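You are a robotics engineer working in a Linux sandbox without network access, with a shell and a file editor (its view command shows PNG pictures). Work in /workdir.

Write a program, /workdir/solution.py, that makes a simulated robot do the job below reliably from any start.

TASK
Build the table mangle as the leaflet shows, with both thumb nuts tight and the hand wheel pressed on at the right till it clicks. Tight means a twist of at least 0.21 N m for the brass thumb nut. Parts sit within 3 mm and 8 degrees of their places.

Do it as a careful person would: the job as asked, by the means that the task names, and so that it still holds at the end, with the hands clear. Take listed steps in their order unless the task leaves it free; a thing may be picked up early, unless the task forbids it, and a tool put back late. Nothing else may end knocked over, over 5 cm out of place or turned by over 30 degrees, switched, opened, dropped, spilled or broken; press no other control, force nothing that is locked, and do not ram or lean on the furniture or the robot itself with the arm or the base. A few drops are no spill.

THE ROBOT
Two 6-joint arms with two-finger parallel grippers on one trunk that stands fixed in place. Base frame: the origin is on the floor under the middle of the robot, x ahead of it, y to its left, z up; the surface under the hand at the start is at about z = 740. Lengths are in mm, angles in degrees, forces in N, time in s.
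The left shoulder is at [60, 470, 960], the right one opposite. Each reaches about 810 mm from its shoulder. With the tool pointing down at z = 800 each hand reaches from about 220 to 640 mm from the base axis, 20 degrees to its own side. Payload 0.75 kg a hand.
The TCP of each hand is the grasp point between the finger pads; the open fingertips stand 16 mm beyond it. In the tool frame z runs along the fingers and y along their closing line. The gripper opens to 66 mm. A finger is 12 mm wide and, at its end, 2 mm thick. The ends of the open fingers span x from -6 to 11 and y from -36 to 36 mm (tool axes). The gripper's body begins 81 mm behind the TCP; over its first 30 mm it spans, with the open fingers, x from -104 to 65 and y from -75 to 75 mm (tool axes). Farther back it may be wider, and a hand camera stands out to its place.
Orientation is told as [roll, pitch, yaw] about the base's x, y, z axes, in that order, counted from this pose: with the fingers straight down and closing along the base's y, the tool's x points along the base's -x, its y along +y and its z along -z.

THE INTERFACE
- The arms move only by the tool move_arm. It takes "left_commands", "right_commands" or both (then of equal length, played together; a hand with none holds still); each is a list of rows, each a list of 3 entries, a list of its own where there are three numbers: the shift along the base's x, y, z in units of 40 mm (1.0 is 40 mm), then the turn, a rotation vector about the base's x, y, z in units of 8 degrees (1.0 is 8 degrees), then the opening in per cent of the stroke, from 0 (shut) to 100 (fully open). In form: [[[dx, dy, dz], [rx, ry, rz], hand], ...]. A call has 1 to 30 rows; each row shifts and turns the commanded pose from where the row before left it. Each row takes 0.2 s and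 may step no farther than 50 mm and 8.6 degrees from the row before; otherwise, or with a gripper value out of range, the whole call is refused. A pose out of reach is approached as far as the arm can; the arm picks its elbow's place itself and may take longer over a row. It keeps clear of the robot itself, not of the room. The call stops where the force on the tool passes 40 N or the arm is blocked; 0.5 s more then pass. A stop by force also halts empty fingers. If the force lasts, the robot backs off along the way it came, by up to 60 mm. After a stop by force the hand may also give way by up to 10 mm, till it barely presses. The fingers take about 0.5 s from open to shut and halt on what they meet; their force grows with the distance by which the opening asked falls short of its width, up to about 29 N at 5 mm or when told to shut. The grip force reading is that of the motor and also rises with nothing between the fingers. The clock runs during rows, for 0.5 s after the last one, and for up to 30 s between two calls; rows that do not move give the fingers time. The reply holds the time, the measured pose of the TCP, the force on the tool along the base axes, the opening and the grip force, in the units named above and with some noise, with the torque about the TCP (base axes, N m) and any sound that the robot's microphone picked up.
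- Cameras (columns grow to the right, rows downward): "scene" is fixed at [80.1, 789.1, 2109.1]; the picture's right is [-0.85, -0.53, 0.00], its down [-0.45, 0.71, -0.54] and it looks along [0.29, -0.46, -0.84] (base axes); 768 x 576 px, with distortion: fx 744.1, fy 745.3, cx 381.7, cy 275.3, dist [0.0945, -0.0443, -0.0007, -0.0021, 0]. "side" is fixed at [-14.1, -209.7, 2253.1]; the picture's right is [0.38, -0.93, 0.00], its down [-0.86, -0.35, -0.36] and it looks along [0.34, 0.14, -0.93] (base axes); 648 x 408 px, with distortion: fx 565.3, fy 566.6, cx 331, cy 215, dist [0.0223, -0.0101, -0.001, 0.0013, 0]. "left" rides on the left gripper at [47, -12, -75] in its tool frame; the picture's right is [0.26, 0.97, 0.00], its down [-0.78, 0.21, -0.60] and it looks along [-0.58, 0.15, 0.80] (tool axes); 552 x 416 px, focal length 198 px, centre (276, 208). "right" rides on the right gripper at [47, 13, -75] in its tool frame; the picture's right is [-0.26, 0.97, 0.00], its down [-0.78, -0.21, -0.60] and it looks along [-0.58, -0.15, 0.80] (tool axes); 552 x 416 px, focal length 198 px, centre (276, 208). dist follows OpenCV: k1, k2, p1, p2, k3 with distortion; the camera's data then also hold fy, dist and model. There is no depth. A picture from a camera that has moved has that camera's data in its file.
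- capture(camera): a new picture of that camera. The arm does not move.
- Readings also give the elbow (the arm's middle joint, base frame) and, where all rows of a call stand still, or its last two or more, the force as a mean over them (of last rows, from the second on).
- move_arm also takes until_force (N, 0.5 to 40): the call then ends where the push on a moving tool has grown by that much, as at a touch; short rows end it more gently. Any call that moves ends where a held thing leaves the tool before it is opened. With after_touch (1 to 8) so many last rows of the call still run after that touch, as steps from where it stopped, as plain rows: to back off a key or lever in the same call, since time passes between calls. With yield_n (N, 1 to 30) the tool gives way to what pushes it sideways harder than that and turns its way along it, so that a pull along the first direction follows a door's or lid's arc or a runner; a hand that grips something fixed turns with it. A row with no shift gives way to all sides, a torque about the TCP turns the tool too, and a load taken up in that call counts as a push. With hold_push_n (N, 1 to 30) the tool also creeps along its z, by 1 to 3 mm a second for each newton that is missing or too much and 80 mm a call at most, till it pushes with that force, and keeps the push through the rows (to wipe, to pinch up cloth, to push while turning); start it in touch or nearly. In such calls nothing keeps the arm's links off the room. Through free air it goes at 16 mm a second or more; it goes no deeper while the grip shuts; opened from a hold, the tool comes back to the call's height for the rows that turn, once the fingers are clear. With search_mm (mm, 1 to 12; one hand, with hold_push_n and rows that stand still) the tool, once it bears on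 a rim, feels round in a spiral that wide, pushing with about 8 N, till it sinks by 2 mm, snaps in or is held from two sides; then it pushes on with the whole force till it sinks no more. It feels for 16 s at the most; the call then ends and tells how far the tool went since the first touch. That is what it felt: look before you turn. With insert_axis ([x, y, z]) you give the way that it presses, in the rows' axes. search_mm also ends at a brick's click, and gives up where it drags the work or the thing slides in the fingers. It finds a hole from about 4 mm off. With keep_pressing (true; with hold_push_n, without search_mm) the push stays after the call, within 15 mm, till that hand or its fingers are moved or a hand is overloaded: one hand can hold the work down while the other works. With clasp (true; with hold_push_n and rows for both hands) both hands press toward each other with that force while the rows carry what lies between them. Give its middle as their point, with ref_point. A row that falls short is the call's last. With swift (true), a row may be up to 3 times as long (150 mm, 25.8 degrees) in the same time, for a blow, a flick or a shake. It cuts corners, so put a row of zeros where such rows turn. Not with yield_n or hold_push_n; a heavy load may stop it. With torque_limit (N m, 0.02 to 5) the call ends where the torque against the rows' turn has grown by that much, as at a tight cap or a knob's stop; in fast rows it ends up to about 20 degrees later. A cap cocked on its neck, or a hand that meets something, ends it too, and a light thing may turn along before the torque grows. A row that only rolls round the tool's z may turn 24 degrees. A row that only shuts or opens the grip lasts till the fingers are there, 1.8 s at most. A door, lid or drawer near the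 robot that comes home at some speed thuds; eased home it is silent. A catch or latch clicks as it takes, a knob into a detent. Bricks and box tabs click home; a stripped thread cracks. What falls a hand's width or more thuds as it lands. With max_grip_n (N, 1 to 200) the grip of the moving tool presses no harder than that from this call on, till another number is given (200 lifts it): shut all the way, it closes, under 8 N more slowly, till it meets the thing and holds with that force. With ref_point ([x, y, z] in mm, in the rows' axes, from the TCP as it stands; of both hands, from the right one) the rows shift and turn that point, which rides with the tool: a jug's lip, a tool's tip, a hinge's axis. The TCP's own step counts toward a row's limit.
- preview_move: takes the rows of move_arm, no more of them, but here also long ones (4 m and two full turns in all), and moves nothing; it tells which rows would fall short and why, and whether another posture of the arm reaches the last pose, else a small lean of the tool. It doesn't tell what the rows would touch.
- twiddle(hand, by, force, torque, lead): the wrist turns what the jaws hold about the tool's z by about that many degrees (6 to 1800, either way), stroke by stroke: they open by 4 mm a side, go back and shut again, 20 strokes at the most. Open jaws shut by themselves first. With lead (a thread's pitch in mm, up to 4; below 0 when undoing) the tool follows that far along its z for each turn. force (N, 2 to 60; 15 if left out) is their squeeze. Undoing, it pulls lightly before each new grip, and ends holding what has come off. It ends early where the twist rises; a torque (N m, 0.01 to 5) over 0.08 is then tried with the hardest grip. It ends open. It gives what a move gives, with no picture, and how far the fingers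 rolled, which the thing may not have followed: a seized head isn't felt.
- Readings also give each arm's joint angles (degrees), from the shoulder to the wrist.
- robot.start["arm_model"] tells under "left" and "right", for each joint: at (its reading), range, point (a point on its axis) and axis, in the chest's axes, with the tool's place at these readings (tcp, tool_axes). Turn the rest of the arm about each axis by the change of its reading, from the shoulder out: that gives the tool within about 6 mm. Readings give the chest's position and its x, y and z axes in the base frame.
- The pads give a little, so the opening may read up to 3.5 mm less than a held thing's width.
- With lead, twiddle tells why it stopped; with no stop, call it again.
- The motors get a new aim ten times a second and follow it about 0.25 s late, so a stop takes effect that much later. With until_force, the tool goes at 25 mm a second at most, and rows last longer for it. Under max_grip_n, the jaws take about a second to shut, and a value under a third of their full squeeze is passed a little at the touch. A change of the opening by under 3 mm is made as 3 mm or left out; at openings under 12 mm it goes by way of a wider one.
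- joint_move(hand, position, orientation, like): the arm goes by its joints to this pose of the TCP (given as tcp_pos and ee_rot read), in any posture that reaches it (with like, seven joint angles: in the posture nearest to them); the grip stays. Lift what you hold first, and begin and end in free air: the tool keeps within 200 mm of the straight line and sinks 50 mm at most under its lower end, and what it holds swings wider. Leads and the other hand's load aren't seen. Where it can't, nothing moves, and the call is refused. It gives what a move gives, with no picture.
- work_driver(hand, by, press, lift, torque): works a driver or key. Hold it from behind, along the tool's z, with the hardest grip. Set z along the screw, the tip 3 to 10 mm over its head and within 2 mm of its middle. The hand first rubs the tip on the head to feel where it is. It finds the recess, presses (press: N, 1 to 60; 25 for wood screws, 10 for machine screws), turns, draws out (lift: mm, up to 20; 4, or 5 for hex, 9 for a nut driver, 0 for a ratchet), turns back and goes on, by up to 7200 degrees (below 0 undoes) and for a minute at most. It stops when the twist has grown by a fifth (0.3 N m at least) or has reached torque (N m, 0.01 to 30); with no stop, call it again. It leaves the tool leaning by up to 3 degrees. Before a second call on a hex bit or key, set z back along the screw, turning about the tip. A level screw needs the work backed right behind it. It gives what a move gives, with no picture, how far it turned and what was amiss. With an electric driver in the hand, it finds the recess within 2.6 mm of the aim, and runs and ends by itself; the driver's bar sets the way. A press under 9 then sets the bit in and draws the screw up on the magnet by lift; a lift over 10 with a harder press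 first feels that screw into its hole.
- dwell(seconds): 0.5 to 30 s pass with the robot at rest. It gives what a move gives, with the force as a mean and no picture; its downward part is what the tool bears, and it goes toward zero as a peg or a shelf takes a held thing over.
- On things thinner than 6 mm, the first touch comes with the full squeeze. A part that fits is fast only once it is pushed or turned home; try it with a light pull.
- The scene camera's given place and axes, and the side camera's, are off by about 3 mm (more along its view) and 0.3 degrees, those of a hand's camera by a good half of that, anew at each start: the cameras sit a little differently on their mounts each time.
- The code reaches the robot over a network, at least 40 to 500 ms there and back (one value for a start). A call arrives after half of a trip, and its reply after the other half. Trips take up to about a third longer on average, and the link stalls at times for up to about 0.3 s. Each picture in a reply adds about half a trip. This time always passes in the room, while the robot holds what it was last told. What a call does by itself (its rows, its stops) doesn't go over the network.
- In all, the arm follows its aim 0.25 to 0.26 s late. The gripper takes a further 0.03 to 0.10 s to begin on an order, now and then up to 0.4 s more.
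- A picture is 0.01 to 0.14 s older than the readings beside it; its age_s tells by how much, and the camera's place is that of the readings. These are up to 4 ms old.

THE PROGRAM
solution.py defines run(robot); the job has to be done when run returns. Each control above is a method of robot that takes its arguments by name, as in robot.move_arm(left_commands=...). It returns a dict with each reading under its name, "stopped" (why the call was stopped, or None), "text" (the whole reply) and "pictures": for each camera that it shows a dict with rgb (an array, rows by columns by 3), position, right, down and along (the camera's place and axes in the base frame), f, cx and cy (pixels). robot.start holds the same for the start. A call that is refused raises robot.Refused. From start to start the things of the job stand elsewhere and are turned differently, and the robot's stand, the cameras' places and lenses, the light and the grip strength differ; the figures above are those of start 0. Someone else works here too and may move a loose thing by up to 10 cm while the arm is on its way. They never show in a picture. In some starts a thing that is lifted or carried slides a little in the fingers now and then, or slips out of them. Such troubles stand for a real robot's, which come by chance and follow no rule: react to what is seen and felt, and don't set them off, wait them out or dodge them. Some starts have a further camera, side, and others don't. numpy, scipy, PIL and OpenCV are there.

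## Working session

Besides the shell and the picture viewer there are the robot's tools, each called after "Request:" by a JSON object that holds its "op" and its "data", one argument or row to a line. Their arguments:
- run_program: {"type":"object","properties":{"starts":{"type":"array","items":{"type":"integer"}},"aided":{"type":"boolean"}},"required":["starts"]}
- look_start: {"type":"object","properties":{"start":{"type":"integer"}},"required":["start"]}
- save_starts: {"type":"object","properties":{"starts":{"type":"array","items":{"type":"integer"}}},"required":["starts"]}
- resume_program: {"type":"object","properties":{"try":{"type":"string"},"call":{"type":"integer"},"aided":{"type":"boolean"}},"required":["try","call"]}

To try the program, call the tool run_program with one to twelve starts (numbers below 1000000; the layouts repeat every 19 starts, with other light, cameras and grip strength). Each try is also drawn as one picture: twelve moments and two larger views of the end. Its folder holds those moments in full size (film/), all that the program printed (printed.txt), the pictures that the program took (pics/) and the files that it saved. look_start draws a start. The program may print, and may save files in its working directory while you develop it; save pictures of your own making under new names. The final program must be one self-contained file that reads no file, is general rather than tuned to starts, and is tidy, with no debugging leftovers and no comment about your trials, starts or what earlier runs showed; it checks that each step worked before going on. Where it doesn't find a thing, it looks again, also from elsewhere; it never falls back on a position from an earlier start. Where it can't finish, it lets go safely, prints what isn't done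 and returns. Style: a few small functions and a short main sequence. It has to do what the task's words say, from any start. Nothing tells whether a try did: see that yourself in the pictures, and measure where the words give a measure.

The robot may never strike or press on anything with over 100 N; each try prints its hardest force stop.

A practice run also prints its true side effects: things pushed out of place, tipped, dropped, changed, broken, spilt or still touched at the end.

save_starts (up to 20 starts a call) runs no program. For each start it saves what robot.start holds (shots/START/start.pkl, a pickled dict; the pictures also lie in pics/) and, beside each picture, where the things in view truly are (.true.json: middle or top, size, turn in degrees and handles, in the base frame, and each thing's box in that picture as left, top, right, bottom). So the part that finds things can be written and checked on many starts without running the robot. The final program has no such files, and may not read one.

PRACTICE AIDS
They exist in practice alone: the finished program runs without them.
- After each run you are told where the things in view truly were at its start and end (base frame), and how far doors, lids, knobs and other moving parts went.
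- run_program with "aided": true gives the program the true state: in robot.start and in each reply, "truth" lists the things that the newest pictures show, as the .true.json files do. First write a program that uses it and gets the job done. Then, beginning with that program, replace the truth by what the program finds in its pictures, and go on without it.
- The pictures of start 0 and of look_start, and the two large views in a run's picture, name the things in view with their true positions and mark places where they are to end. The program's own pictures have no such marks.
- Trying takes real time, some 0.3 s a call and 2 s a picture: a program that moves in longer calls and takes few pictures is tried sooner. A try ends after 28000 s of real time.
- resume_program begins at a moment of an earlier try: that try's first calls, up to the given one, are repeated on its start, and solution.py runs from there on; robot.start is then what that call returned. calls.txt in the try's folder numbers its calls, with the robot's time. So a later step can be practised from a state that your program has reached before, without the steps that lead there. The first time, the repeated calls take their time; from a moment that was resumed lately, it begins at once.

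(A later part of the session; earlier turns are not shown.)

```bash
cd /workdir && cat src/f_arm.py src/g_parts.py
```

```text
# ---------------------------------------------------------------- moving one arm

STROKE = 66.0
ROW_GRAIN = np.repeat([0.1, 0.01], 3)  # to which the robot rounds a row's shift and turn
ARM_WEIGHTS = np.array([9.5, 6.9, 3.7])  # N, lumped at the elbow, the wrist and the TCP
SOFTNESS = np.array([0, 0.171, 0.14, 0.53, 0.4, 0])  # degrees that each joint sags under 1 N m
GIVE = np.array([0.8, 0.27, 0.3, 1.2, 0.37, 0])  # the same for what the hand pushes against
FRICTION, FRICTION_GROWTH = np.array([0.07, 0.29, 0.45, 0.19, 0.2, 0.14]), np.array([0, 0.082, 0, 0, 0, 0])
MOST_STRAIN = 11.2  # N m; near this torque the shoulder rises slowly, beyond it not at all
MOST_WAIST_TORQUE = 7.7
ROUGH, FINE = np.array([4, 4, 6, 2, 2, 2]), np.array([1.5, 1.5, 2, 1.5, 1.5, 1.5])


class Stopped(Trouble):
    """The robot ended a move early."""


class Arm:
    """One arm. Poses are true ones; joint angles are as the arm reads them.

    A joint sags under its load, and only moves once its aim is far enough ahead to overcome
    its friction; so all aims lead by that much."""

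    def __init__(self, robot, hand):
        self.robot, self.hand = robot, hand
        self.errors, self.drift, self.opening, self.load, self.heard = np.zeros(15), np.eye(4), 100, None, ''
        self.read(robot.start)
        self.aim, self.aim_known, self.heading = forward(hand, self.q), False, np.zeros(6)
        picture = robot.start['pictures'][hand]
        self.focal, self.centre = picture['f'], np.array([picture['cx'], picture['cy']])
        self.mount = inv(forward(hand, self.q)) @ camera_pose(picture)
        self.table_tone = None

    def read(self, reply):
        q = np.delete(reply[self.hand + '_joint angles'], 2)
        J, miss = jacobian(self.hand, q)[:3], reply[self.hand + '_tcp_pos'] - forward(self.hand, q)[:3, 3]
        self.q = q + J.T @ np.linalg.solve(J @ J.T + 12 * np.eye(3), miss)
        self.width, self.reply = reply[self.hand + '_grip_width'], reply
        self.heard += str(reply.get('heard', ''))
        self.force, self.torque = (np.array(reply[self.hand + name]) for name in ('_ft_force', '_wrist_torque'))

    def base(self):
        return self.drift @ shift(*self.errors[12:])

    def tool(self, q=None):
        return self.base() @ forward(self.hand, (self.q if q is None else q) + self.errors[:6])

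    def joints(self, tool, bend=None):
        bend = self.q[4] if bend is None else bend
        return inverse(self.hand, inv(self.base()) @ tool, bend) - self.errors[:6]

    def camera_in_tool(self):
        return self.mount @ pose_of(self.errors[6:12])

    def pieces(self, q, width):
        """Shapes of the arm, with their poses at joint angles q and the spacing to test them at."""
        upper, fore, _, tool = (self.base() @ link for link in links(self.hand, q + self.errors[:6]))
        return [(UPPER_LINK, upper, 25), (FORE_LINK, fore, 12), *hand_pieces(self.hand, tool, width)]

    def bodies(self):
        return [Body(shape, pose) for shape, pose, _ in self.pieces(self.q, self.width)]

    def torques(self, q, load=None):
        """What each joint has to bear against gravity."""
        load = load or self.load
        nudged = links(self.hand, np.asarray(q)[..., None, :] + 0.01 * np.eye(7, 6))[1:]
        energy = np.stack([link[..., 2, 3] for link in nudged], -1) @ (ARM_WEIGHTS + [0, 0, load.weight if load else 0])
        return np.degrees(energy[..., :6] - energy[..., 6:]) / 10

    def strain(self, q, load=None):
        return -self.torques(q, load)[..., 1]

    def aims(self, q, heading):
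        """Joint aims that leave the arm at q, each joint having last moved the way of its heading."""
        torques = self.torques(q)
        return q + SOFTNESS * torques + heading * (FRICTION + FRICTION_GROWTH * abs(torques))

    def take_in(self, reply):
        self.read(reply)
        if reply['stopped'] or 'out of reach' in reply['text']:
            self.aim, self.aim_known, self.heading = forward(self.hand, self.q), False, np.zeros(6)
        if reply['stopped']:
            raise Stopped(f'the {self.hand} arm was {reply["stopped"]}')

    def send(self, aims, lengths, fingers=None, **options):
        """Sets the fingers, if asked, and plays rows that lead through the poses; each takes at least its length in rows."""
        rows = []
        if fingers is not None:
            self.opening = float(np.clip(100 * fingers / STROKE, 0, 100))
            rows.append([[0, 0, 0], [0, 0, 0], self.opening])
        for aim, length in zip(aims, lengths):
            step = step_between(self.aim, aim)
            for left in range(int(max(norm(step[:3]) / 48, norm(step[3:]) / 8.3, length)) + 1, 0, -1):
                step = np.round(step_between(self.aim, aim) / left / ROW_GRAIN) * ROW_GRAIN
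                rows.append([(step[:3] / 40).tolist(), (step[3:] / 8).tolist(), self.opening])
                self.aim = stepped(self.aim, step)
        for i in range(0, len(rows), 30):
            self.take_in(self.robot.move_arm(**{self.hand + '_commands': rows[i:i + 30]}, **options))

    def set_fingers(self, width, **options):
        self.send([self.aim], [0], width, **options)

    def drive(self, path, pace=0, push=np.zeros(3), **options):
        """Goes through the joint angles of the path; each takes one row, or pace rows if that is more.

        The joints lead by as much more as they give way when the hand exerts the force push."""
        path = np.array(path)
        if np.isnan(path).any() or abs(np.diff([self.q, *path], axis=0)).max() > 45:
            raise Trouble(f'the {self.hand} arm cannot go that way')
        if not self.aim_known:
            self.joint_move(self.q)
        steps, headings = np.diff([self.q, *path], axis=0), []
        for step in steps:
            self.heading = np.where(abs(step) > 0.04 / len(path), np.sign(step), self.heading * 0.5 ** (1 / len(path)))
            headings.append(self.heading)
        rising_rate = np.maximum(2.2 * (MOST_STRAIN + 0.3 - self.strain(path)), 0.3)
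        lead = GIVE * np.degrees(push @ jacobian(self.hand, path[-1])[:3]) / 1000
        self.send(forward(self.hand, self.aims(path, np.array(headings)) + lead),
                  np.maximum(-steps[:, 1] / rising_rate, pace - 1), **options)

    def joint_move(self, q):
        """Returns whether the robot took the move."""
        heading = np.clip(q - self.q, -1, 1)
        aim = self.aims(q, heading)
        tool = forward(self.hand, aim)
        angles = Rotation.from_matrix((tool @ turn(Y, 180))[:3, :3]).as_euler('xyz', degrees=True)
        try:
            reply = self.robot.joint_move(hand=self.hand, position=tool[:3, 3].tolist(),
                                          orientation=angles.tolist(), like=np.insert(aim, 2, 0).tolist())
        except self.robot.Refused:
            return False
        self.aim, self.aim_known, self.heading = tool, True, heading
        self.take_in(reply)
        return True

    def swing(self, q):
        """Goes straight through joint space to joint angles nearby; by rows where the shoulder needs time."""
        heavy = q[1] < self.q[1] - 2 and self.strain([self.q, q]).max() > 9.8
        if heavy or not self.joint_move(q):
            self.drive(fill_in([self.q, q], 30)[1:])
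        if abs(q - self.q).max() > 20:
            raise Trouble(f'the {self.hand} arm did not get where it was sent')

    def glide(self, goal, spacing=8, **options):
        """Goes straight to the tool pose, by about spacing mm a row."""
        start, step = self.tool(), step_between(self.tool(), goal)
        count = int(max(norm(step[:3]), 2 * norm(step[3:])) / spacing) + 1
        self.drive(self.joints(np.array([stepped(start, step * (k + 1) / count) for k in range(count)])), **options)

    def settle(self, goal, within=FINE, tries=6, point=np.eye(4)):
        """Corrects until the pose point, which rides with the tool, is where the goal puts it.

        Returns the step that is left."""
        for k in range(tries + 1):
            here = self.tool() @ point
            miss = step_between(here, goal @ point)
            if norm(miss / within) < 1 or k == tries:
                return miss
            J = step_between(here, self.tool(self.q + 0.01 * np.eye(6)) @ point).T / 0.01 / within[:, None]
            damping = np.diag([1, 3, 1, 1, 1, 1]) * 0.06 / within[3] ** 2
            self.drive([self.q + np.linalg.solve(J.T @ J + damping, J.T @ (miss / within))])


def hand_pieces(hand, tool, width):
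    return [(PALM[hand], tool, 9), *[(FINGER, pose, 4) for pose in finger_poses(tool, width)]]
# ---------------------------------------------------------------- how parts are held and where they go

PAD = 3  # the middle of the pads, along the tool's x


class Part(Body):
    """A loose part. Its turns are the rotations that leave it looking the same."""

    def __init__(self, name, shape, turns, *grips):
        super().__init__(shape)
        self.name, self.turns, self.rests = name, np.array(turns), [shift(z=-shape.corners[0, 2])]
        self.look_alikes = turn(Z, {GREY_ROLLER: (0, 180), WHEEL: range(0, 360, 10)}.get(shape, (0,)))
        self.clearness = 0.75 if shape is PAN else 1
        self.weight = {GREY_ROLLER: 3.5, CREAM_ROLLER: 4, BAR: 1.5, BOARD: 0.7, WHEEL: 0.7}.get(shape, 0)
        self.play = {BEARING: 2.5, BLOCK: 2.5, GREY_ROLLER: 3, CREAM_ROLLER: 3, PAN: 3, BUFFER: 1.5, BOARD: 1.5}.get(shape, 1.2)
        self.squeeze = 10 if shape is BUFFER else 200
        if shape in (GREY_ROLLER, CREAM_ROLLER):
            self.rests = [shift(z=28)]
        self.in_tool, self.held_width, self.seated, self.last_seen, self.turns_done = None, 0, False, np.zeros(3), 0
        poses, widths, costs = map(np.array, zip(*itertools.chain(*grips)))
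        free = hand_gap('left', poses, np.minimum(widths + 10, STROKE), [Body(shape, np.eye(4))], 5) > 2
        self.grips, self.widths, self.costs = poses[free], widths[free], costs[free]


def pinches(axis, width, spots, depths=((5, 0), (10, 0.5)), spins=(0,)):
    """Tool pose, width and cost of each way to pinch along the axis, at each spot (x, y, z, cost)."""
    facing = (turn(Z, -90), np.eye(4), turn(X, 90))[axis]
    return [(turn(Z, spin) @ shift(x, y, z) @ facing @ turn(Y, lean) @ turn(Z, roll) @ shift(-PAD, 0, -depth),
             width, cost + extra)
            for (x, y, z, cost), (depth, extra), spin in itertools.product(spots, depths, spins)
            for lean in np.arange(0, 360, 6) for roll in (0, 180)]


def along_y(x, z, places, cost=0):
    """Spots along a long part; they cost more away from its middle."""
    return [(x, y, z, cost + (y / 35) ** 2) for y in places]


def hand_gap(hand, tools, widths, bodies, far):
    """Least distance of the hand from the bodies, at each tool pose and opening."""
    return np.min([gaps(shape, poses, bodies, spacing, far) for shape, poses, spacing in hand_pieces(hand, tools, widths)], axis=0)


def make_parts():
    half, upright, lying = turn(Z, [0, 180]), turn(Z, np.arange(0, 360, 10)), turn(Y, np.arange(0, 360, 8))
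    middle = (-30, -15, 0, 15, 30)
    pairs = [part for _ in range(2) for part in (
        Part('bearing', BEARING, half, pinches(Y, 25, [(0, 0, 10, 0), (-9, 0, 13, 0.4), (-12, 0, 19, 0.9)])),
        Part('pressure block', BLOCK, half, pinches(Y, 25, [(0, 0, 12.5, 0), (-9, 0, 12.5, 0.5)])),
        Part('buffer', BUFFER, upright, pinches(Y, 21.6, [(0, 0, 14, 0), (0, 0, 19, 0.6)], spins=(0, 5))),
        Part('thumb nut', NUT, upright, pinches(Y, 27, [(0, 0, 12, 0)])))]
    return [Part('cream roller', CREAM_ROLLER, [*lying, *(half[1] @ lying)], pinches(X, 40, along_y(0, 0, middle))),
            Part('grey roller', GREY_ROLLER, lying, pinches(X, 40, along_y(0, 0, middle))),
            Part('top bar', BAR, half, pinches(X, 16, along_y(0, 18, middle)), pinches(Z, 7.7, along_y(-18, 3.8, middle, 0.5))),
            Part('hand wheel', WHEEL, half[:1], pinches(Y, 23.4, [(0, 0, 13, 0), (0, 0, 14.5, 0.5)], ((14, 0),), range(0, 360, 90))),
            Part('drip pan', PAN, half, pinches(X, 1.2, along_y(-28.1, 16, (-55, -35, -15, 0, 15, 35, 55))),
                 pinches(X, 57.4, along_y(0, 15, (-55, -35, -15, 0, 15, 35, 55), 0.5))),
            Part('feed board', BOARD, half, pinches(X, 41.6, along_y(0, 8, (-45, -25, 0, 25, 45)), ((11, 0),)),
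                 pinches(Z, 11.5, along_y(-8, 5.8, (-45, -25, 0, 25, 45)))),
            *pairs]


def way_down(seat, gate, above, short=0):
    """Poses of a part that is lowered to its seat: clear of it, about to enter, and where it is let go."""
    return [shift(z=height) @ seat for height in (above, gate, short)]


def pan_ways():
    """From the front; with its far side raised, the hand needs less reach."""
    tipped = [(a / 12, shift(-29, 0, 12) @ turn(Y, -a) @ shift(29)) for a in (0, 8, 16, 24)]
    return [(cost, [shift(-105, 0, 45) @ T, shift(z=12) @ T, T]) for cost, T in tipped]


def slide_ways(side, floor, shorts):
    """Down between the posts; where the arm cannot follow all the way, the part slides the rest."""
    return [(short / 12 + abs(yaw) / 2, way_down(shift(0, 95 * side, floor) @ turn(Z, yaw), 168.8 - floor, 186 - floor, short))
            for short in shorts for yaw in (0, -2.5, 2.5)]


def buffer_ways(block):
    return [(short / 4, way_down(block @ shift(z=19.5), 12, 45, short)) for short in (0, 4, 8, 12)]


def roller_ways(height, gate):
    return [(abs(roll) / 30, [shift(z=218) @ turn(Y, roll), shift(z=gate) @ turn(Y, roll * (gate > 150)), shift(z=height)])
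            for roll in (0, -20, 20)]


def bar_ways():
    return [(abs(a) / 6, way_down(shift(z=166.3 + 0.5 * abs(a)) @ turn(Y, a), 27, 42)) for a in (0, -5, 5, -10, 10)]


def nut_ways(side):
    return [(0, way_down(shift(-19.5 * side, 95 * side, 181.3), 12.5, 32))]


def board_ways():
    tipped = [(a / 6 + short / 8, shift(-52, 0, 67.6 + 0.2 * a) @ turn(Y, a), short) for a in (0, 4, 8) for short in (0, 4, 8)]
    return [(cost, [shift(-20, 0, 38) @ T, shift(z=19) @ T, shift(z=short) @ T]) for cost, T, short in tipped]


def wheel_ways(seat):
    return [(0, [seat @ shift(z=out) @ turn(Z, spin) for out in (42, 21, 0)]) for spin in range(0, 360, 10)]
```

```bash
cd /workdir && cat src/h_cell.py src/i_plan.py
```

```text
# ---------------------------------------------------------------- the work cell

PARKED = np.array([0, -10, 75, 0, 100, 0.0])
ERROR_DOUBT = np.array([1, 0.7, 0.7, 2.5, 1.5, 4, 1.2, 1.2, 2.2, 0.15, 0.15, 0.15, 2.2, 2.2, 1.5])
SIGHT_DOUBT = np.array([0.5, 0.5, 0.5, 0.15, 0.15, 0.15])


class Cell:
    """Both arms and what is known of the things around them."""

    def __init__(self, robot):
        self.robot, self.random = robot, np.random.default_rng(0)
        self.arms = {hand: Arm(robot, hand) for hand in SIDE}
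        self.frame, self.table, self.leaflet, self.rest = Body(FRAME), Body(TABLE), Body(LEAFLET), Body(REST)
        self.parts, self.sightings, self.unseen = make_parts(), [], []

    def note(self, *_):
        pass

    def other(self, arm):
        return self.arms['left' if arm.hand == 'right' else 'right']

    def holder(self, part):
        return next((arm for arm in self.arms.values() if arm.load is part), None)

    def things(self, *without):
        """The bodies on the table whose place is known."""
        for arm in self.arms.values():
            if arm.load:
                arm.load.pose = arm.tool() @ arm.load.in_tool
        bodies = [self.frame, self.leaflet, self.rest, *self.parts]
        return [body for body in bodies if body.pose is not None and body not in without]

    def screens(self, arm, *without):
        """The bodies that may hide something from the arm's camera."""
        return self.things(*without) + self.other(arm).bodies()

    def room(self, arm, q, width=None, far=25, with_other=True):
        """Least distance of the arm and its load from all else, for each row of joint angles."""
        pieces = arm.pieces(q, arm.width if width is None else width)
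        fixed = self.things(arm.load) + [self.table, PLATFORM] + self.unseen
        others = self.other(arm).bodies() if with_other else []
        least = [gaps(shape, poses, fixed, spacing, far) for shape, poses, spacing in pieces]
        least += [gaps(shape, poses, others, 25, far + 15) - 15 for shape, poses, _ in pieces]
        if arm.load:
            carried = arm.tool(q) @ arm.load.in_tool
            least.append(gaps(arm.load.shape, carried, fixed + others, 5, far))
            least.append(gaps(arm.load.shape, inv(pieces[1][1]) @ carried, [Body(FORE_LINK, np.eye(4))], 12, far))
        return np.min(least, axis=0)

    def is_free(self, arm, a, b, margin):
        """Whether the arm keeps its distance on the straight way between two rows of joint angles."""
        q = fill_in([a, *stages(a, b)], 14)
        if b[1] < a[1] - 1 and arm.strain(q).max() > max(MOST_STRAIN, arm.strain(a) + 0.03):
            return False
        need = min(margin, self.room(arm, q[[0, -1]], far=margin + 3).min() - 2)
        return all((self.room(arm, q[k::4], far=margin + 1) > need).all() for k in range(min(4, len(q))))

    def way_out(self, arm, q, margin):
        """Joint angles at which the arm has more room, the tool having gone straight there from q."""
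        tool, start = arm.tool(q), self.room(arm, q[None], far=margin)[0]
        if start >= margin:
            return q
        usual = np.array([[0, 0, 1], -tool[:3, 2]])
        directions = unit(np.vstack([usual, usual.mean(0) + 0.5 * self.random.normal(size=(30, 3))]))
        tools = np.tile(tool, (len(directions), 17, 1, 1))
        tools[..., :3, 3] += directions[:, None] * np.arange(0, 170, 10)[:, None]
        ways = arm.joints(tools, q[4])
        room = self.room(arm, np.nan_to_num(ways).reshape(-1, 6), far=margin).reshape(len(ways), -1)
        fine = (room > start - 1) & (leeway(ways) > min(leeway(q) - 1, 2))
        merit = room - np.cumsum(np.where(fine, 0.1 + 1 / np.maximum(room, 1), np.inf), axis=1)
        return ways[np.unravel_index(merit.argmax(), merit.shape)]

    def corners(self, arm, start, goal, margin):
        """The corners of a free way between two rows of joint angles."""
        outs, ins = [start], [goal]
        if self.is_free(arm, start, goal, margin):
            return ins
        for k in range(60):
            for known, end in ((outs, start), (ins, goal)):
                q = self.raised(end, k)
                if self.room(arm, q[None], far=margin)[0] >= margin and self.is_free(arm, end, q, margin):
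                    known.append(q)
                    if self.is_free(arm, outs[-1], ins[-1], margin):
                        return outs[1:][-1:] + ins[1:][-1:] + [goal]
        raise Trouble(f'no free way for the {arm.hand} arm')

    def travel(self, arm, goal, margin=20):
        """Takes the arm to the joint angles: straight out of a tight place, and straight into one."""
        arm.drift = np.eye(4)
        start, end = (self.way_out(arm, q, margin + 2) for q in (arm.q, goal))
        corners = self.corners(arm, start, end, margin)
        if abs(start - arm.q).max() > 0.1:
            arm.glide(arm.tool(start), 14)
        for a, b in itertools.pairwise([start, *corners]):
            for q in stages(a, b):
                arm.swing(q)
        if abs(end - goal).max() > 0.1:
            arm.glide(arm.tool(goal), 14)

    def raised(self, q, k):
        """Joint angles above and behind q; farther off and more random as k grows."""
        lift = 6 + 3 * min(k, 8)
        q = q + [0, -lift, 0.3 * lift, 0, 0, 0] + self.random.normal(size=6) * min(max(k - 2, 0), 15)
        q[4] = np.clip(q[4], -95, 115) if abs(q[4]) > 12 else np.copysign(12, q[4])
        return np.clip(q, [-100, -55, 20, -165, -95, -165], [100, 68, 150, 165, 115, 165])

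    def park(self, arm):
        if abs(arm.q - PARKED).max() > 8:
            self.travel(arm, PARKED)

    def viewpoints(self, arm, target, distances, count=1500, steepest=85, flattest=25):
        """Joint angles at which the camera looks at the target point from about those distances."""
        u = self.random.uniform
        aim = turn(Z, u(0, 360, count)) @ turn(Y, 90 + u(flattest, steepest, count))
        aim[:, :3, 3] = target - aim[:, :3, 2] * u(*distances, (count, 1))
        cameras = aim @ turn(Z, u(0, 360, count)) @ turn(X, u(-25, -5, count))
        q = arm.joints(cameras @ inv(arm.camera_in_tool()), 1)
        return q[leeway(q) > 4]

    def go_look(self, arm, points, distances, cost=None, margin=25, without=(), **limits):
        """Moves the camera to where it sees most of the points, and takes a picture."""
        q = self.viewpoints(arm, points.mean(0), distances, **limits)
        costs = cost(q) if cost else norm((q - arm.q) * [1.5, 1.5, 1, 0.7, 0.7, 0.5], axis=1) / 400
        order = np.argsort(costs)[:120]
        order = order[self.room(arm, q[order], far=margin + 1) > margin][:25]
        if not len(order):
            raise Trouble(f'no place for the {arm.hand} camera to look from')
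        screens = self.screens(arm, *without)
        best = min(order, key=lambda i: costs[i] - Camera(arm, arm.tool(q[i])).shows(points, screens).mean())
        self.travel(arm, q[best], min(margin, 30))
        return self.look(arm)

    def look(self, arm, picture=None):
        view = View(arm, picture or self.robot.capture(camera=arm.hand)['pictures'][arm.hand])
        tone = view.balance(shift(590, 0, 740) if self.table.pose is None else self.table.pose, arm.table_tone)
        arm.table_tone = tone
        return view

    def register(self, view, doubt=2 * SIGHT_DOUBT, reaches=(3, 2, 2)):
        """Corrects the view's pose by the frame's edges in it."""
        screens = self.screens(self.arms[view.hand], self.frame)
        fit = Fit(self.frame, [view], screens, doubt, view.pose, reaches)
        view.pose = self.frame.pose @ inv(fit.pose) @ view.pose
        return fit

    def calibrate(self):
        """Finds the arms' errors and the frame's pose that best explain all sightings of the frame."""
        def misses(x):
            frame = shift(*x[:3]) @ turn(Z, x[3])
            errors = dict(zip(self.arms, x[4:].reshape(2, -1)))
            out = [root @ step_between(np.eye(4), seen @ inv(frame) @ view.pose_with(errors[view.hand]))
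                   for view, seen, root in self.sightings]
            return np.concatenate([*out, [x[2] - 740], x[4:] / np.tile(ERROR_DOUBT, 2)])

        pose = self.frame.pose
        x = np.r_[pose[:3, 3], step_between(np.eye(4), pose)[5], np.ravel([a.errors for a in self.arms.values()])]
        x = least_squares(misses, x, loss='soft_l1', f_scale=2, max_nfev=6, x_scale='jac').x
        self.frame.pose = shift(*x[:3]) @ turn(Z, x[3])
        self.table.pose = self.frame.pose
        for arm, errors in zip(self.arms.values(), x[4:].reshape(2, -1)):
            arm.errors = errors

    def sight_frame(self, view, rough):
        """Adds a picture of the frame to the calibration, if the frame's edges fit it well."""
        reaches = (24, 24, 16, 12, 8, 6, 4, 3, 2, 2) if rough else (10, 6, 4, 3, 2, 2)
        fit = self.register(view, np.array([15, 15, 15, 4, 4, 4]) / (1 if rough else 3), reaches)
        if fit.score > 0.55 and fit.met > 80:
            root = np.linalg.cholesky(inv(inv(fit.weight) + np.diag(SIGHT_DOUBT ** 2))).T
            self.sightings.append((view, inv(view.pose) @ self.frame.pose, root))
            self.calibrate()
        return fit

    def spot_frame(self, views):
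        """First guess of the frame's pose: where its shape covers the most green."""
        places = np.array(list(itertools.product(range(450, 760, 10), range(-150, 300, 10), [740])))
        points = FRAME.skin(25)
        ring = carry(shift(-10), box(-90, 90, -155, 155, 0, 0))
        ring = np.vstack([np.linspace(ring[a], ring[b], 12) for a, b in ((0, 2), (2, 6), (6, 4), (4, 0))])
        green = sum(sign * sample(view.share('green'), view.pixels(places[:, None] + cloud)).mean(1)
                    for view in views for sign, cloud in ((1, points), (-1, ring)))
        self.frame.pose = self.table.pose = shift(*places[green.argmax()])
        return green.max() / len(views)

    def survey_frame(self, arm, count):
        """Looks at the frame in postures that differ as much as they can."""
        views, been = [], [arm.q]
        for k in range(count):
            def sameness(q):
                spread = norm((q[:, None] - np.array(been)) * [2, 1.5, 1, 0.8, 1, 0.5], axis=2)
                return -np.minimum(spread.min(1), 110) / 150 + spread[:, -1] / 800
            known = sum(view.hand == arm.hand for view, _, _ in self.sightings)
            points = carry(self.frame.pose, FRAME.skin(25))
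            views.append(self.go_look(arm, points, (230, 330) if known < 2 else (180, 300), sameness,
                                      margin=60 if known < 2 else 35, without=[self.frame]))
            self.sight_frame(views[-1], known < 3)
            been.append(arm.q)
        return views

    def overview(self, arm, y):
        """A picture of the table around y, from high above its near edge."""
        points = np.array(list(itertools.product(range(380, 760, 60), range(y - 150, y + 151, 50), [760])))

        def slant(q):
            eye = (arm.tool(q) @ arm.camera_in_tool())[:, :3, 3]
            return norm(eye[:, :2] - [420, y], axis=1) / 600 + norm(q - arm.q, axis=1) / 1200
        return self.go_look(arm, points, (370, 450), slant, flattest=50)

    def find_frame(self):
        """Finds the frame and learns from it how far the arms' readings are off."""
        self.table.pose = shift(590, 0, 740)
        self.unseen = [Body(Shape(any=[box(330, 900, -600, 700, 700, 950), box(720, 999, -600, 700, 700, 1050)]), np.eye(4))]
        left, right = self.arms.values()
        self.park(right)
        views = []
        for y in (100, 0, 200, 300):
            views.append(self.overview(left, y))
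            self.spot_frame(views)
            self.sight_frame(views[-1], True)
            if self.sightings:
                break
        else:
            raise Trouble('the frame was not found')
        self.unseen = [Body(shape, self.frame.pose) for shape in (Shape(any=[box(-260, 300, -600, 600, 0, 50)]), LEAFLET_ZONE)]
        views += self.survey_frame(left, 8)
        self.park(left)
        views += self.survey_frame(right, 8)
        return views
# ---------------------------------------------------------------- choosing arms and grips

BACK_OFF, WIDE, NARROW = 40, 14, 8  # how far the hand draws back; how far the fingers open to take and to let go
SIGHT_LINE = unit(np.array([-44, 0, 81.0]))  # of a hand camera to a held part; depth along it is seen poorly
Move = collections.namedtuple('Move', 'kind arm grip width bend way cost taker', defaults=[None])


def reach_cost(q):
    least = leeway(q).min(-1)
    return np.where(least > -1.5, 5 / (np.maximum(least, -1.5) + 3), np.inf)


class Moves:
    """All arms, grips and wrist bends with which a part may go along one of the ways, or back along it.

    A cost is a hope until its move has been checked. A hold is the number of an arm and a grip."""

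    def __init__(self, kind, cell, part, grips, ways, spare):
        self.kind, self.arms, self.spare, self.part = kind, list(cell.arms.values()), spare, part
        self.grips, self.widths, grip_costs, self.least_gaps = grips
        self.obstacles = cell.things(part) + [cell.table, PLATFORM] + cell.unseen
        way_costs, self.ways = (np.array(column) for column in zip(*ways))
        ends = self.ways[:, -1] @ self.grips[:, None]
        hopes = np.array([[reach_cost(arm.joints(ends, bend)[:, :, None]) for bend in (1, -1)] for arm in self.arms])
        self.arm, flipped, self.grip, self.way = np.nonzero(np.isfinite(hopes))
        self.bend, self.hold = 1 - 2 * flipped, 2 * self.grip + self.arm
        self.fee = way_costs[self.way] + grip_costs[self.grip] / 2
        if kind == 'put':
            sight = ends[self.grip, self.way, :3, :3] @ SIGHT_LINE
            ahead = unit(self.ways[:, -1, :3, 3] - self.ways[:, -2, :3, 3])[self.way]
            self.fee += 1.2 * norm(np.cross(sight, ahead), axis=1)
        self.cost = self.fee + hopes[np.isfinite(hopes)] + 0.25
        self.checked = np.zeros(len(self.cost), bool)

    def check(self, chosen):
        for number, arm in enumerate(self.arms):
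            i = chosen[self.arm[chosen] == number]
            way, g = self.ways[self.way[i]], self.grip[i]
            tools = np.insert(way, -1, (way[:, -2] + way[:, -1]) / 2, axis=1) @ self.grips[g, None]
            tools = np.concatenate([tools, tools[:, -1:] @ [shift(z=-BACK_OFF * k) for k in (0, 0.5, 1)]], 1)
            q, count = arm.joints(tools, self.bend[i, None]), tools.shape[1]
            opening = np.minimum(self.widths[g, None] + self.spare * (np.arange(count) >= count - 3), STROKE)
            gap = np.where(abs(np.diff(q, axis=1)).max((1, 2)) < 50, 12.0, 0)
            for coarse, k in itertools.product((6, 1), np.roll(range(count), 3)):
                alive = np.flatnonzero(gap > self.least_gaps[g])
                for shape, poses, spacing in arm.pieces(q[alive, k], opening[alive, k]):
                    gap[alive] = np.minimum(gap[alive], gaps(shape, poses, self.obstacles, spacing * coarse, 12))
            strain = arm.strain(q, self.part).max(1)
            cost = self.fee[i] + reach_cost(q) + 3 / np.maximum(gap, 1) + 2 * np.maximum(strain - MOST_STRAIN + 1, 0)
            self.cost[i] = np.where((gap > self.least_gaps[g]) & ((strain < MOST_STRAIN) | (self.kind == 'put')), cost, np.inf)
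        self.checked[chosen] = True

    def move(self, i):
        g = self.grip[i]
        return Move(self.kind, self.arms[self.arm[i]], self.grips[g], self.widths[g], self.bend[i],
                    self.ways[self.way[i]], self.cost[i])


class Handovers:
    """Pairs of moves with which one arm may pass a part to the other in the air."""

    def __init__(self, cell, part, grips, wishes, count=40000):
        u = cell.random.uniform
        poses = turn(Y, u(-50, 50, 40)) @ turn(Z, u(0, 360, 40)) @ turn(X, u(-15, 15, 40))
        poses[:, :3, 3] = u([380, -80, 980], [440, 80, 1040], (40, 3))
        self.moves = m = Moves('pass', cell, part, grips, [(0, [pose, pose]) for pose in poses], WIDE)
        pairs = [np.zeros((2, 0), int)]
        for way, arm in itertools.product(range(40), range(2)):
            odds = [np.exp(-m.cost - wish[m.hold]) * (m.way == way) * (m.arm == (arm + k) % 2) for k, wish in enumerate(wishes)]
            if min(map(np.sum, odds)) > 0:
                pairs.append([cell.random.choice(len(p), count // 80, p=p / p.sum()) for p in odds])
        self.giver, self.taker = np.hstack(pairs)
        self.cost, self.checked = m.cost[self.giver] + m.cost[self.taker], np.zeros(len(self.giver), bool)

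    def check(self, chosen):
        m = self.moves
        for number in range(2):
            i = chosen[m.arm[self.giver[chosen]] == number]
            gap = np.full(len(i), 25.0)
            for backs in ((0, 0), (0, BACK_OFF), (BACK_OFF, 0)):
                alive, pieces = np.flatnonzero(gap > 12), []
                for arm, j, back in zip(np.roll(m.arms, number), (self.giver[i[alive]], self.taker[i[alive]]), backs):
                    q = arm.joints(m.ways[m.way[j], -1] @ m.grips[m.grip[j]] @ shift(z=-back), m.bend[j])
                    gap[alive] *= leeway(q) > 3
                    pieces.append(arm.pieces(np.nan_to_num(q), m.widths[m.grip[j]] + WIDE)[1:])
                for (a, at, spacing), (b, there, _) in itertools.product(*pieces):
                    gap[alive] = np.minimum(gap[alive], gaps(a, inv(there) @ at, [Body(b, np.eye(4))], 3 * spacing, 25))
            self.cost[i] += np.where(gap > 12, 25 / np.maximum(gap, 1) - 1, np.inf)
        self.checked[chosen] = True

    def move(self, i):
        return self.moves.move(self.giver[i])._replace(taker=self.moves.move(self.taker[i]), cost=self.cost[i])


def least_by(keys, costs, count):
    least = np.full(count, np.inf)
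    np.minimum.at(least, keys, costs)
    return least


def cheapest(start, chain, limit):
    """Cost and moves of the cheapest path through the chain, if it is under the limit.

    Each link is a table with the states that its moves lead from and to; start is the cost of each first state."""
    size = len(start) + 1000
    for turn_number in range(40):
        costs = [table.cost + 0.12 * turn_number * ~table.checked + 1e-9 * np.arange(len(table.cost)) for table, _, _ in chain]
        before, after = [start[chain[0][1]]], [0]
        for (_, _, out), (_, into, _), cost in zip(chain, chain[1:], costs):
            before.append(least_by(out, before[-1] + cost, size)[into])
        for (_, into, _), (_, _, out), cost in zip(chain[::-1], chain[-2::-1], costs[::-1]):
            after.insert(0, least_by(into, after[0] + cost, size)[out])
        totals = [sum(terms) for terms in zip(before, costs, after)]
        if totals[0].min(initial=np.inf) > limit + 0.12 * turn_number * len(chain):
            break
        best = [(table, total.argmin()) for (table, _, _), total in zip(chain, totals)]
        if all(table.checked[i] for table, i in best):
            return totals[0].min(), [table.move(i) for table, i in best]
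        for (table, _, _), total in zip(chain, totals):
            i = np.flatnonzero(~table.checked & (total < np.inf))
            table.check(i[np.argsort(total[i])[:int(80 * 1.5 ** min(turn_number, 10))]])
    return np.inf, None


def lifts(poses, turns):
    return [(0, [shift(z=30) @ pose @ T, pose @ T]) for pose in poses for T in turns]


def free_places(cell, part):
    """Where the part may stand on the table, near the front edge, between the arms."""
    yaws = [0] if len(part.turns) > 2 else np.arange(0, 180, 20)
    places = np.array([cell.table.pose @ shift(x, y) @ turn(Z, yaw) @ part.rests[0]
                       for x, y, yaw in itertools.product((-245, -220, -195), range(-220, 200, 30), yaws)])
    gap = gaps(part.shape, places, cell.things(part), 8, 40)
    inside = carry(inv(cell.table.pose) @ places, part.shape.corners)[..., 0].min(1) > TABLE.corners[0, 0] + 3
    return cell.random.permutation(places[(gap > 25) & inside])[:14 if len(yaws) == 1 else 60]


def route(cell, part, ways):
    """The moves that bring the part to the end of one of the ways: directly, or changing grip on the way."""
    ways, holder = [(cost, np.array(way) @ T) for cost, way in ways for T in part.turns], cell.holder(part)
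    grips = part.grips, part.widths, part.costs, np.full(len(part.grips), 1.5)
    start, first, found = np.zeros(2 * len(part.grips)), [], (np.inf, None)
    if holder:
        held, number = [np.array([x]) for x in (inv(part.in_tool), part.held_width, 0, 0.3)], int(holder.hand == 'right')
        put = Moves('put', cell, part, held, ways, NARROW)
        found = cheapest(np.where(np.arange(2) == number, 0, np.inf), [(put, put.hold, put.hold)], 20)
        if found[0] < 6:
            return found[1]
        grips = [np.concatenate(pair) for pair in zip(grips, held)]
        start = np.where(np.arange(len(start) + 2) == len(start) + number, 0, np.inf)
    else:
        take = Moves('take', cell, part, grips, lifts([part.pose], part.turns), WIDE)
        first = [(take, take.hold, take.hold)]
    put = Moves('put', cell, part, grips, ways, NARROW)
    last = [(put, put.hold, put.hold)]

    def consider(fee, middle):
        nonlocal found
        cost, moves = cheapest(start + fee, first + middle + last, min(found[0], 40))
        found = min(found, (cost, moves), key=lambda pair: pair[0])

    if not holder:
        consider(0, [])
    places, turns = free_places(cell, part), part.turns[::max(1, len(part.turns) // 12)]
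    if found[0] > 7 and len(places):
        lay = Moves('lay', cell, part, grips, lifts(places, turns), WIDE)
        consider(3, [(lay, lay.hold, lay.way // len(turns)), (lay, lay.way // len(turns), lay.hold)])
    if found[0] > 10 and part.shape.radius > 60:
        sources = start + (least_by(take.hold, take.cost, len(start)) if first else 0)
        goals = least_by(put.hold, put.cost, len(start))
        for stages in ([sources, goals], [sources, np.zeros(len(start)), goals]):
            if found[0] > 4 + 4 * len(stages):
                tables = [Handovers(cell, part, grips, wishes) for wishes in itertools.pairwise(stages)]
                consider(4 * len(tables), [(h, h.moves.hold[h.giver], h.moves.hold[h.taker]) for h in tables])
    if not found[1]:
        raise Trouble(f'no way to bring the {part.name} to its place')
    return found[1]
```

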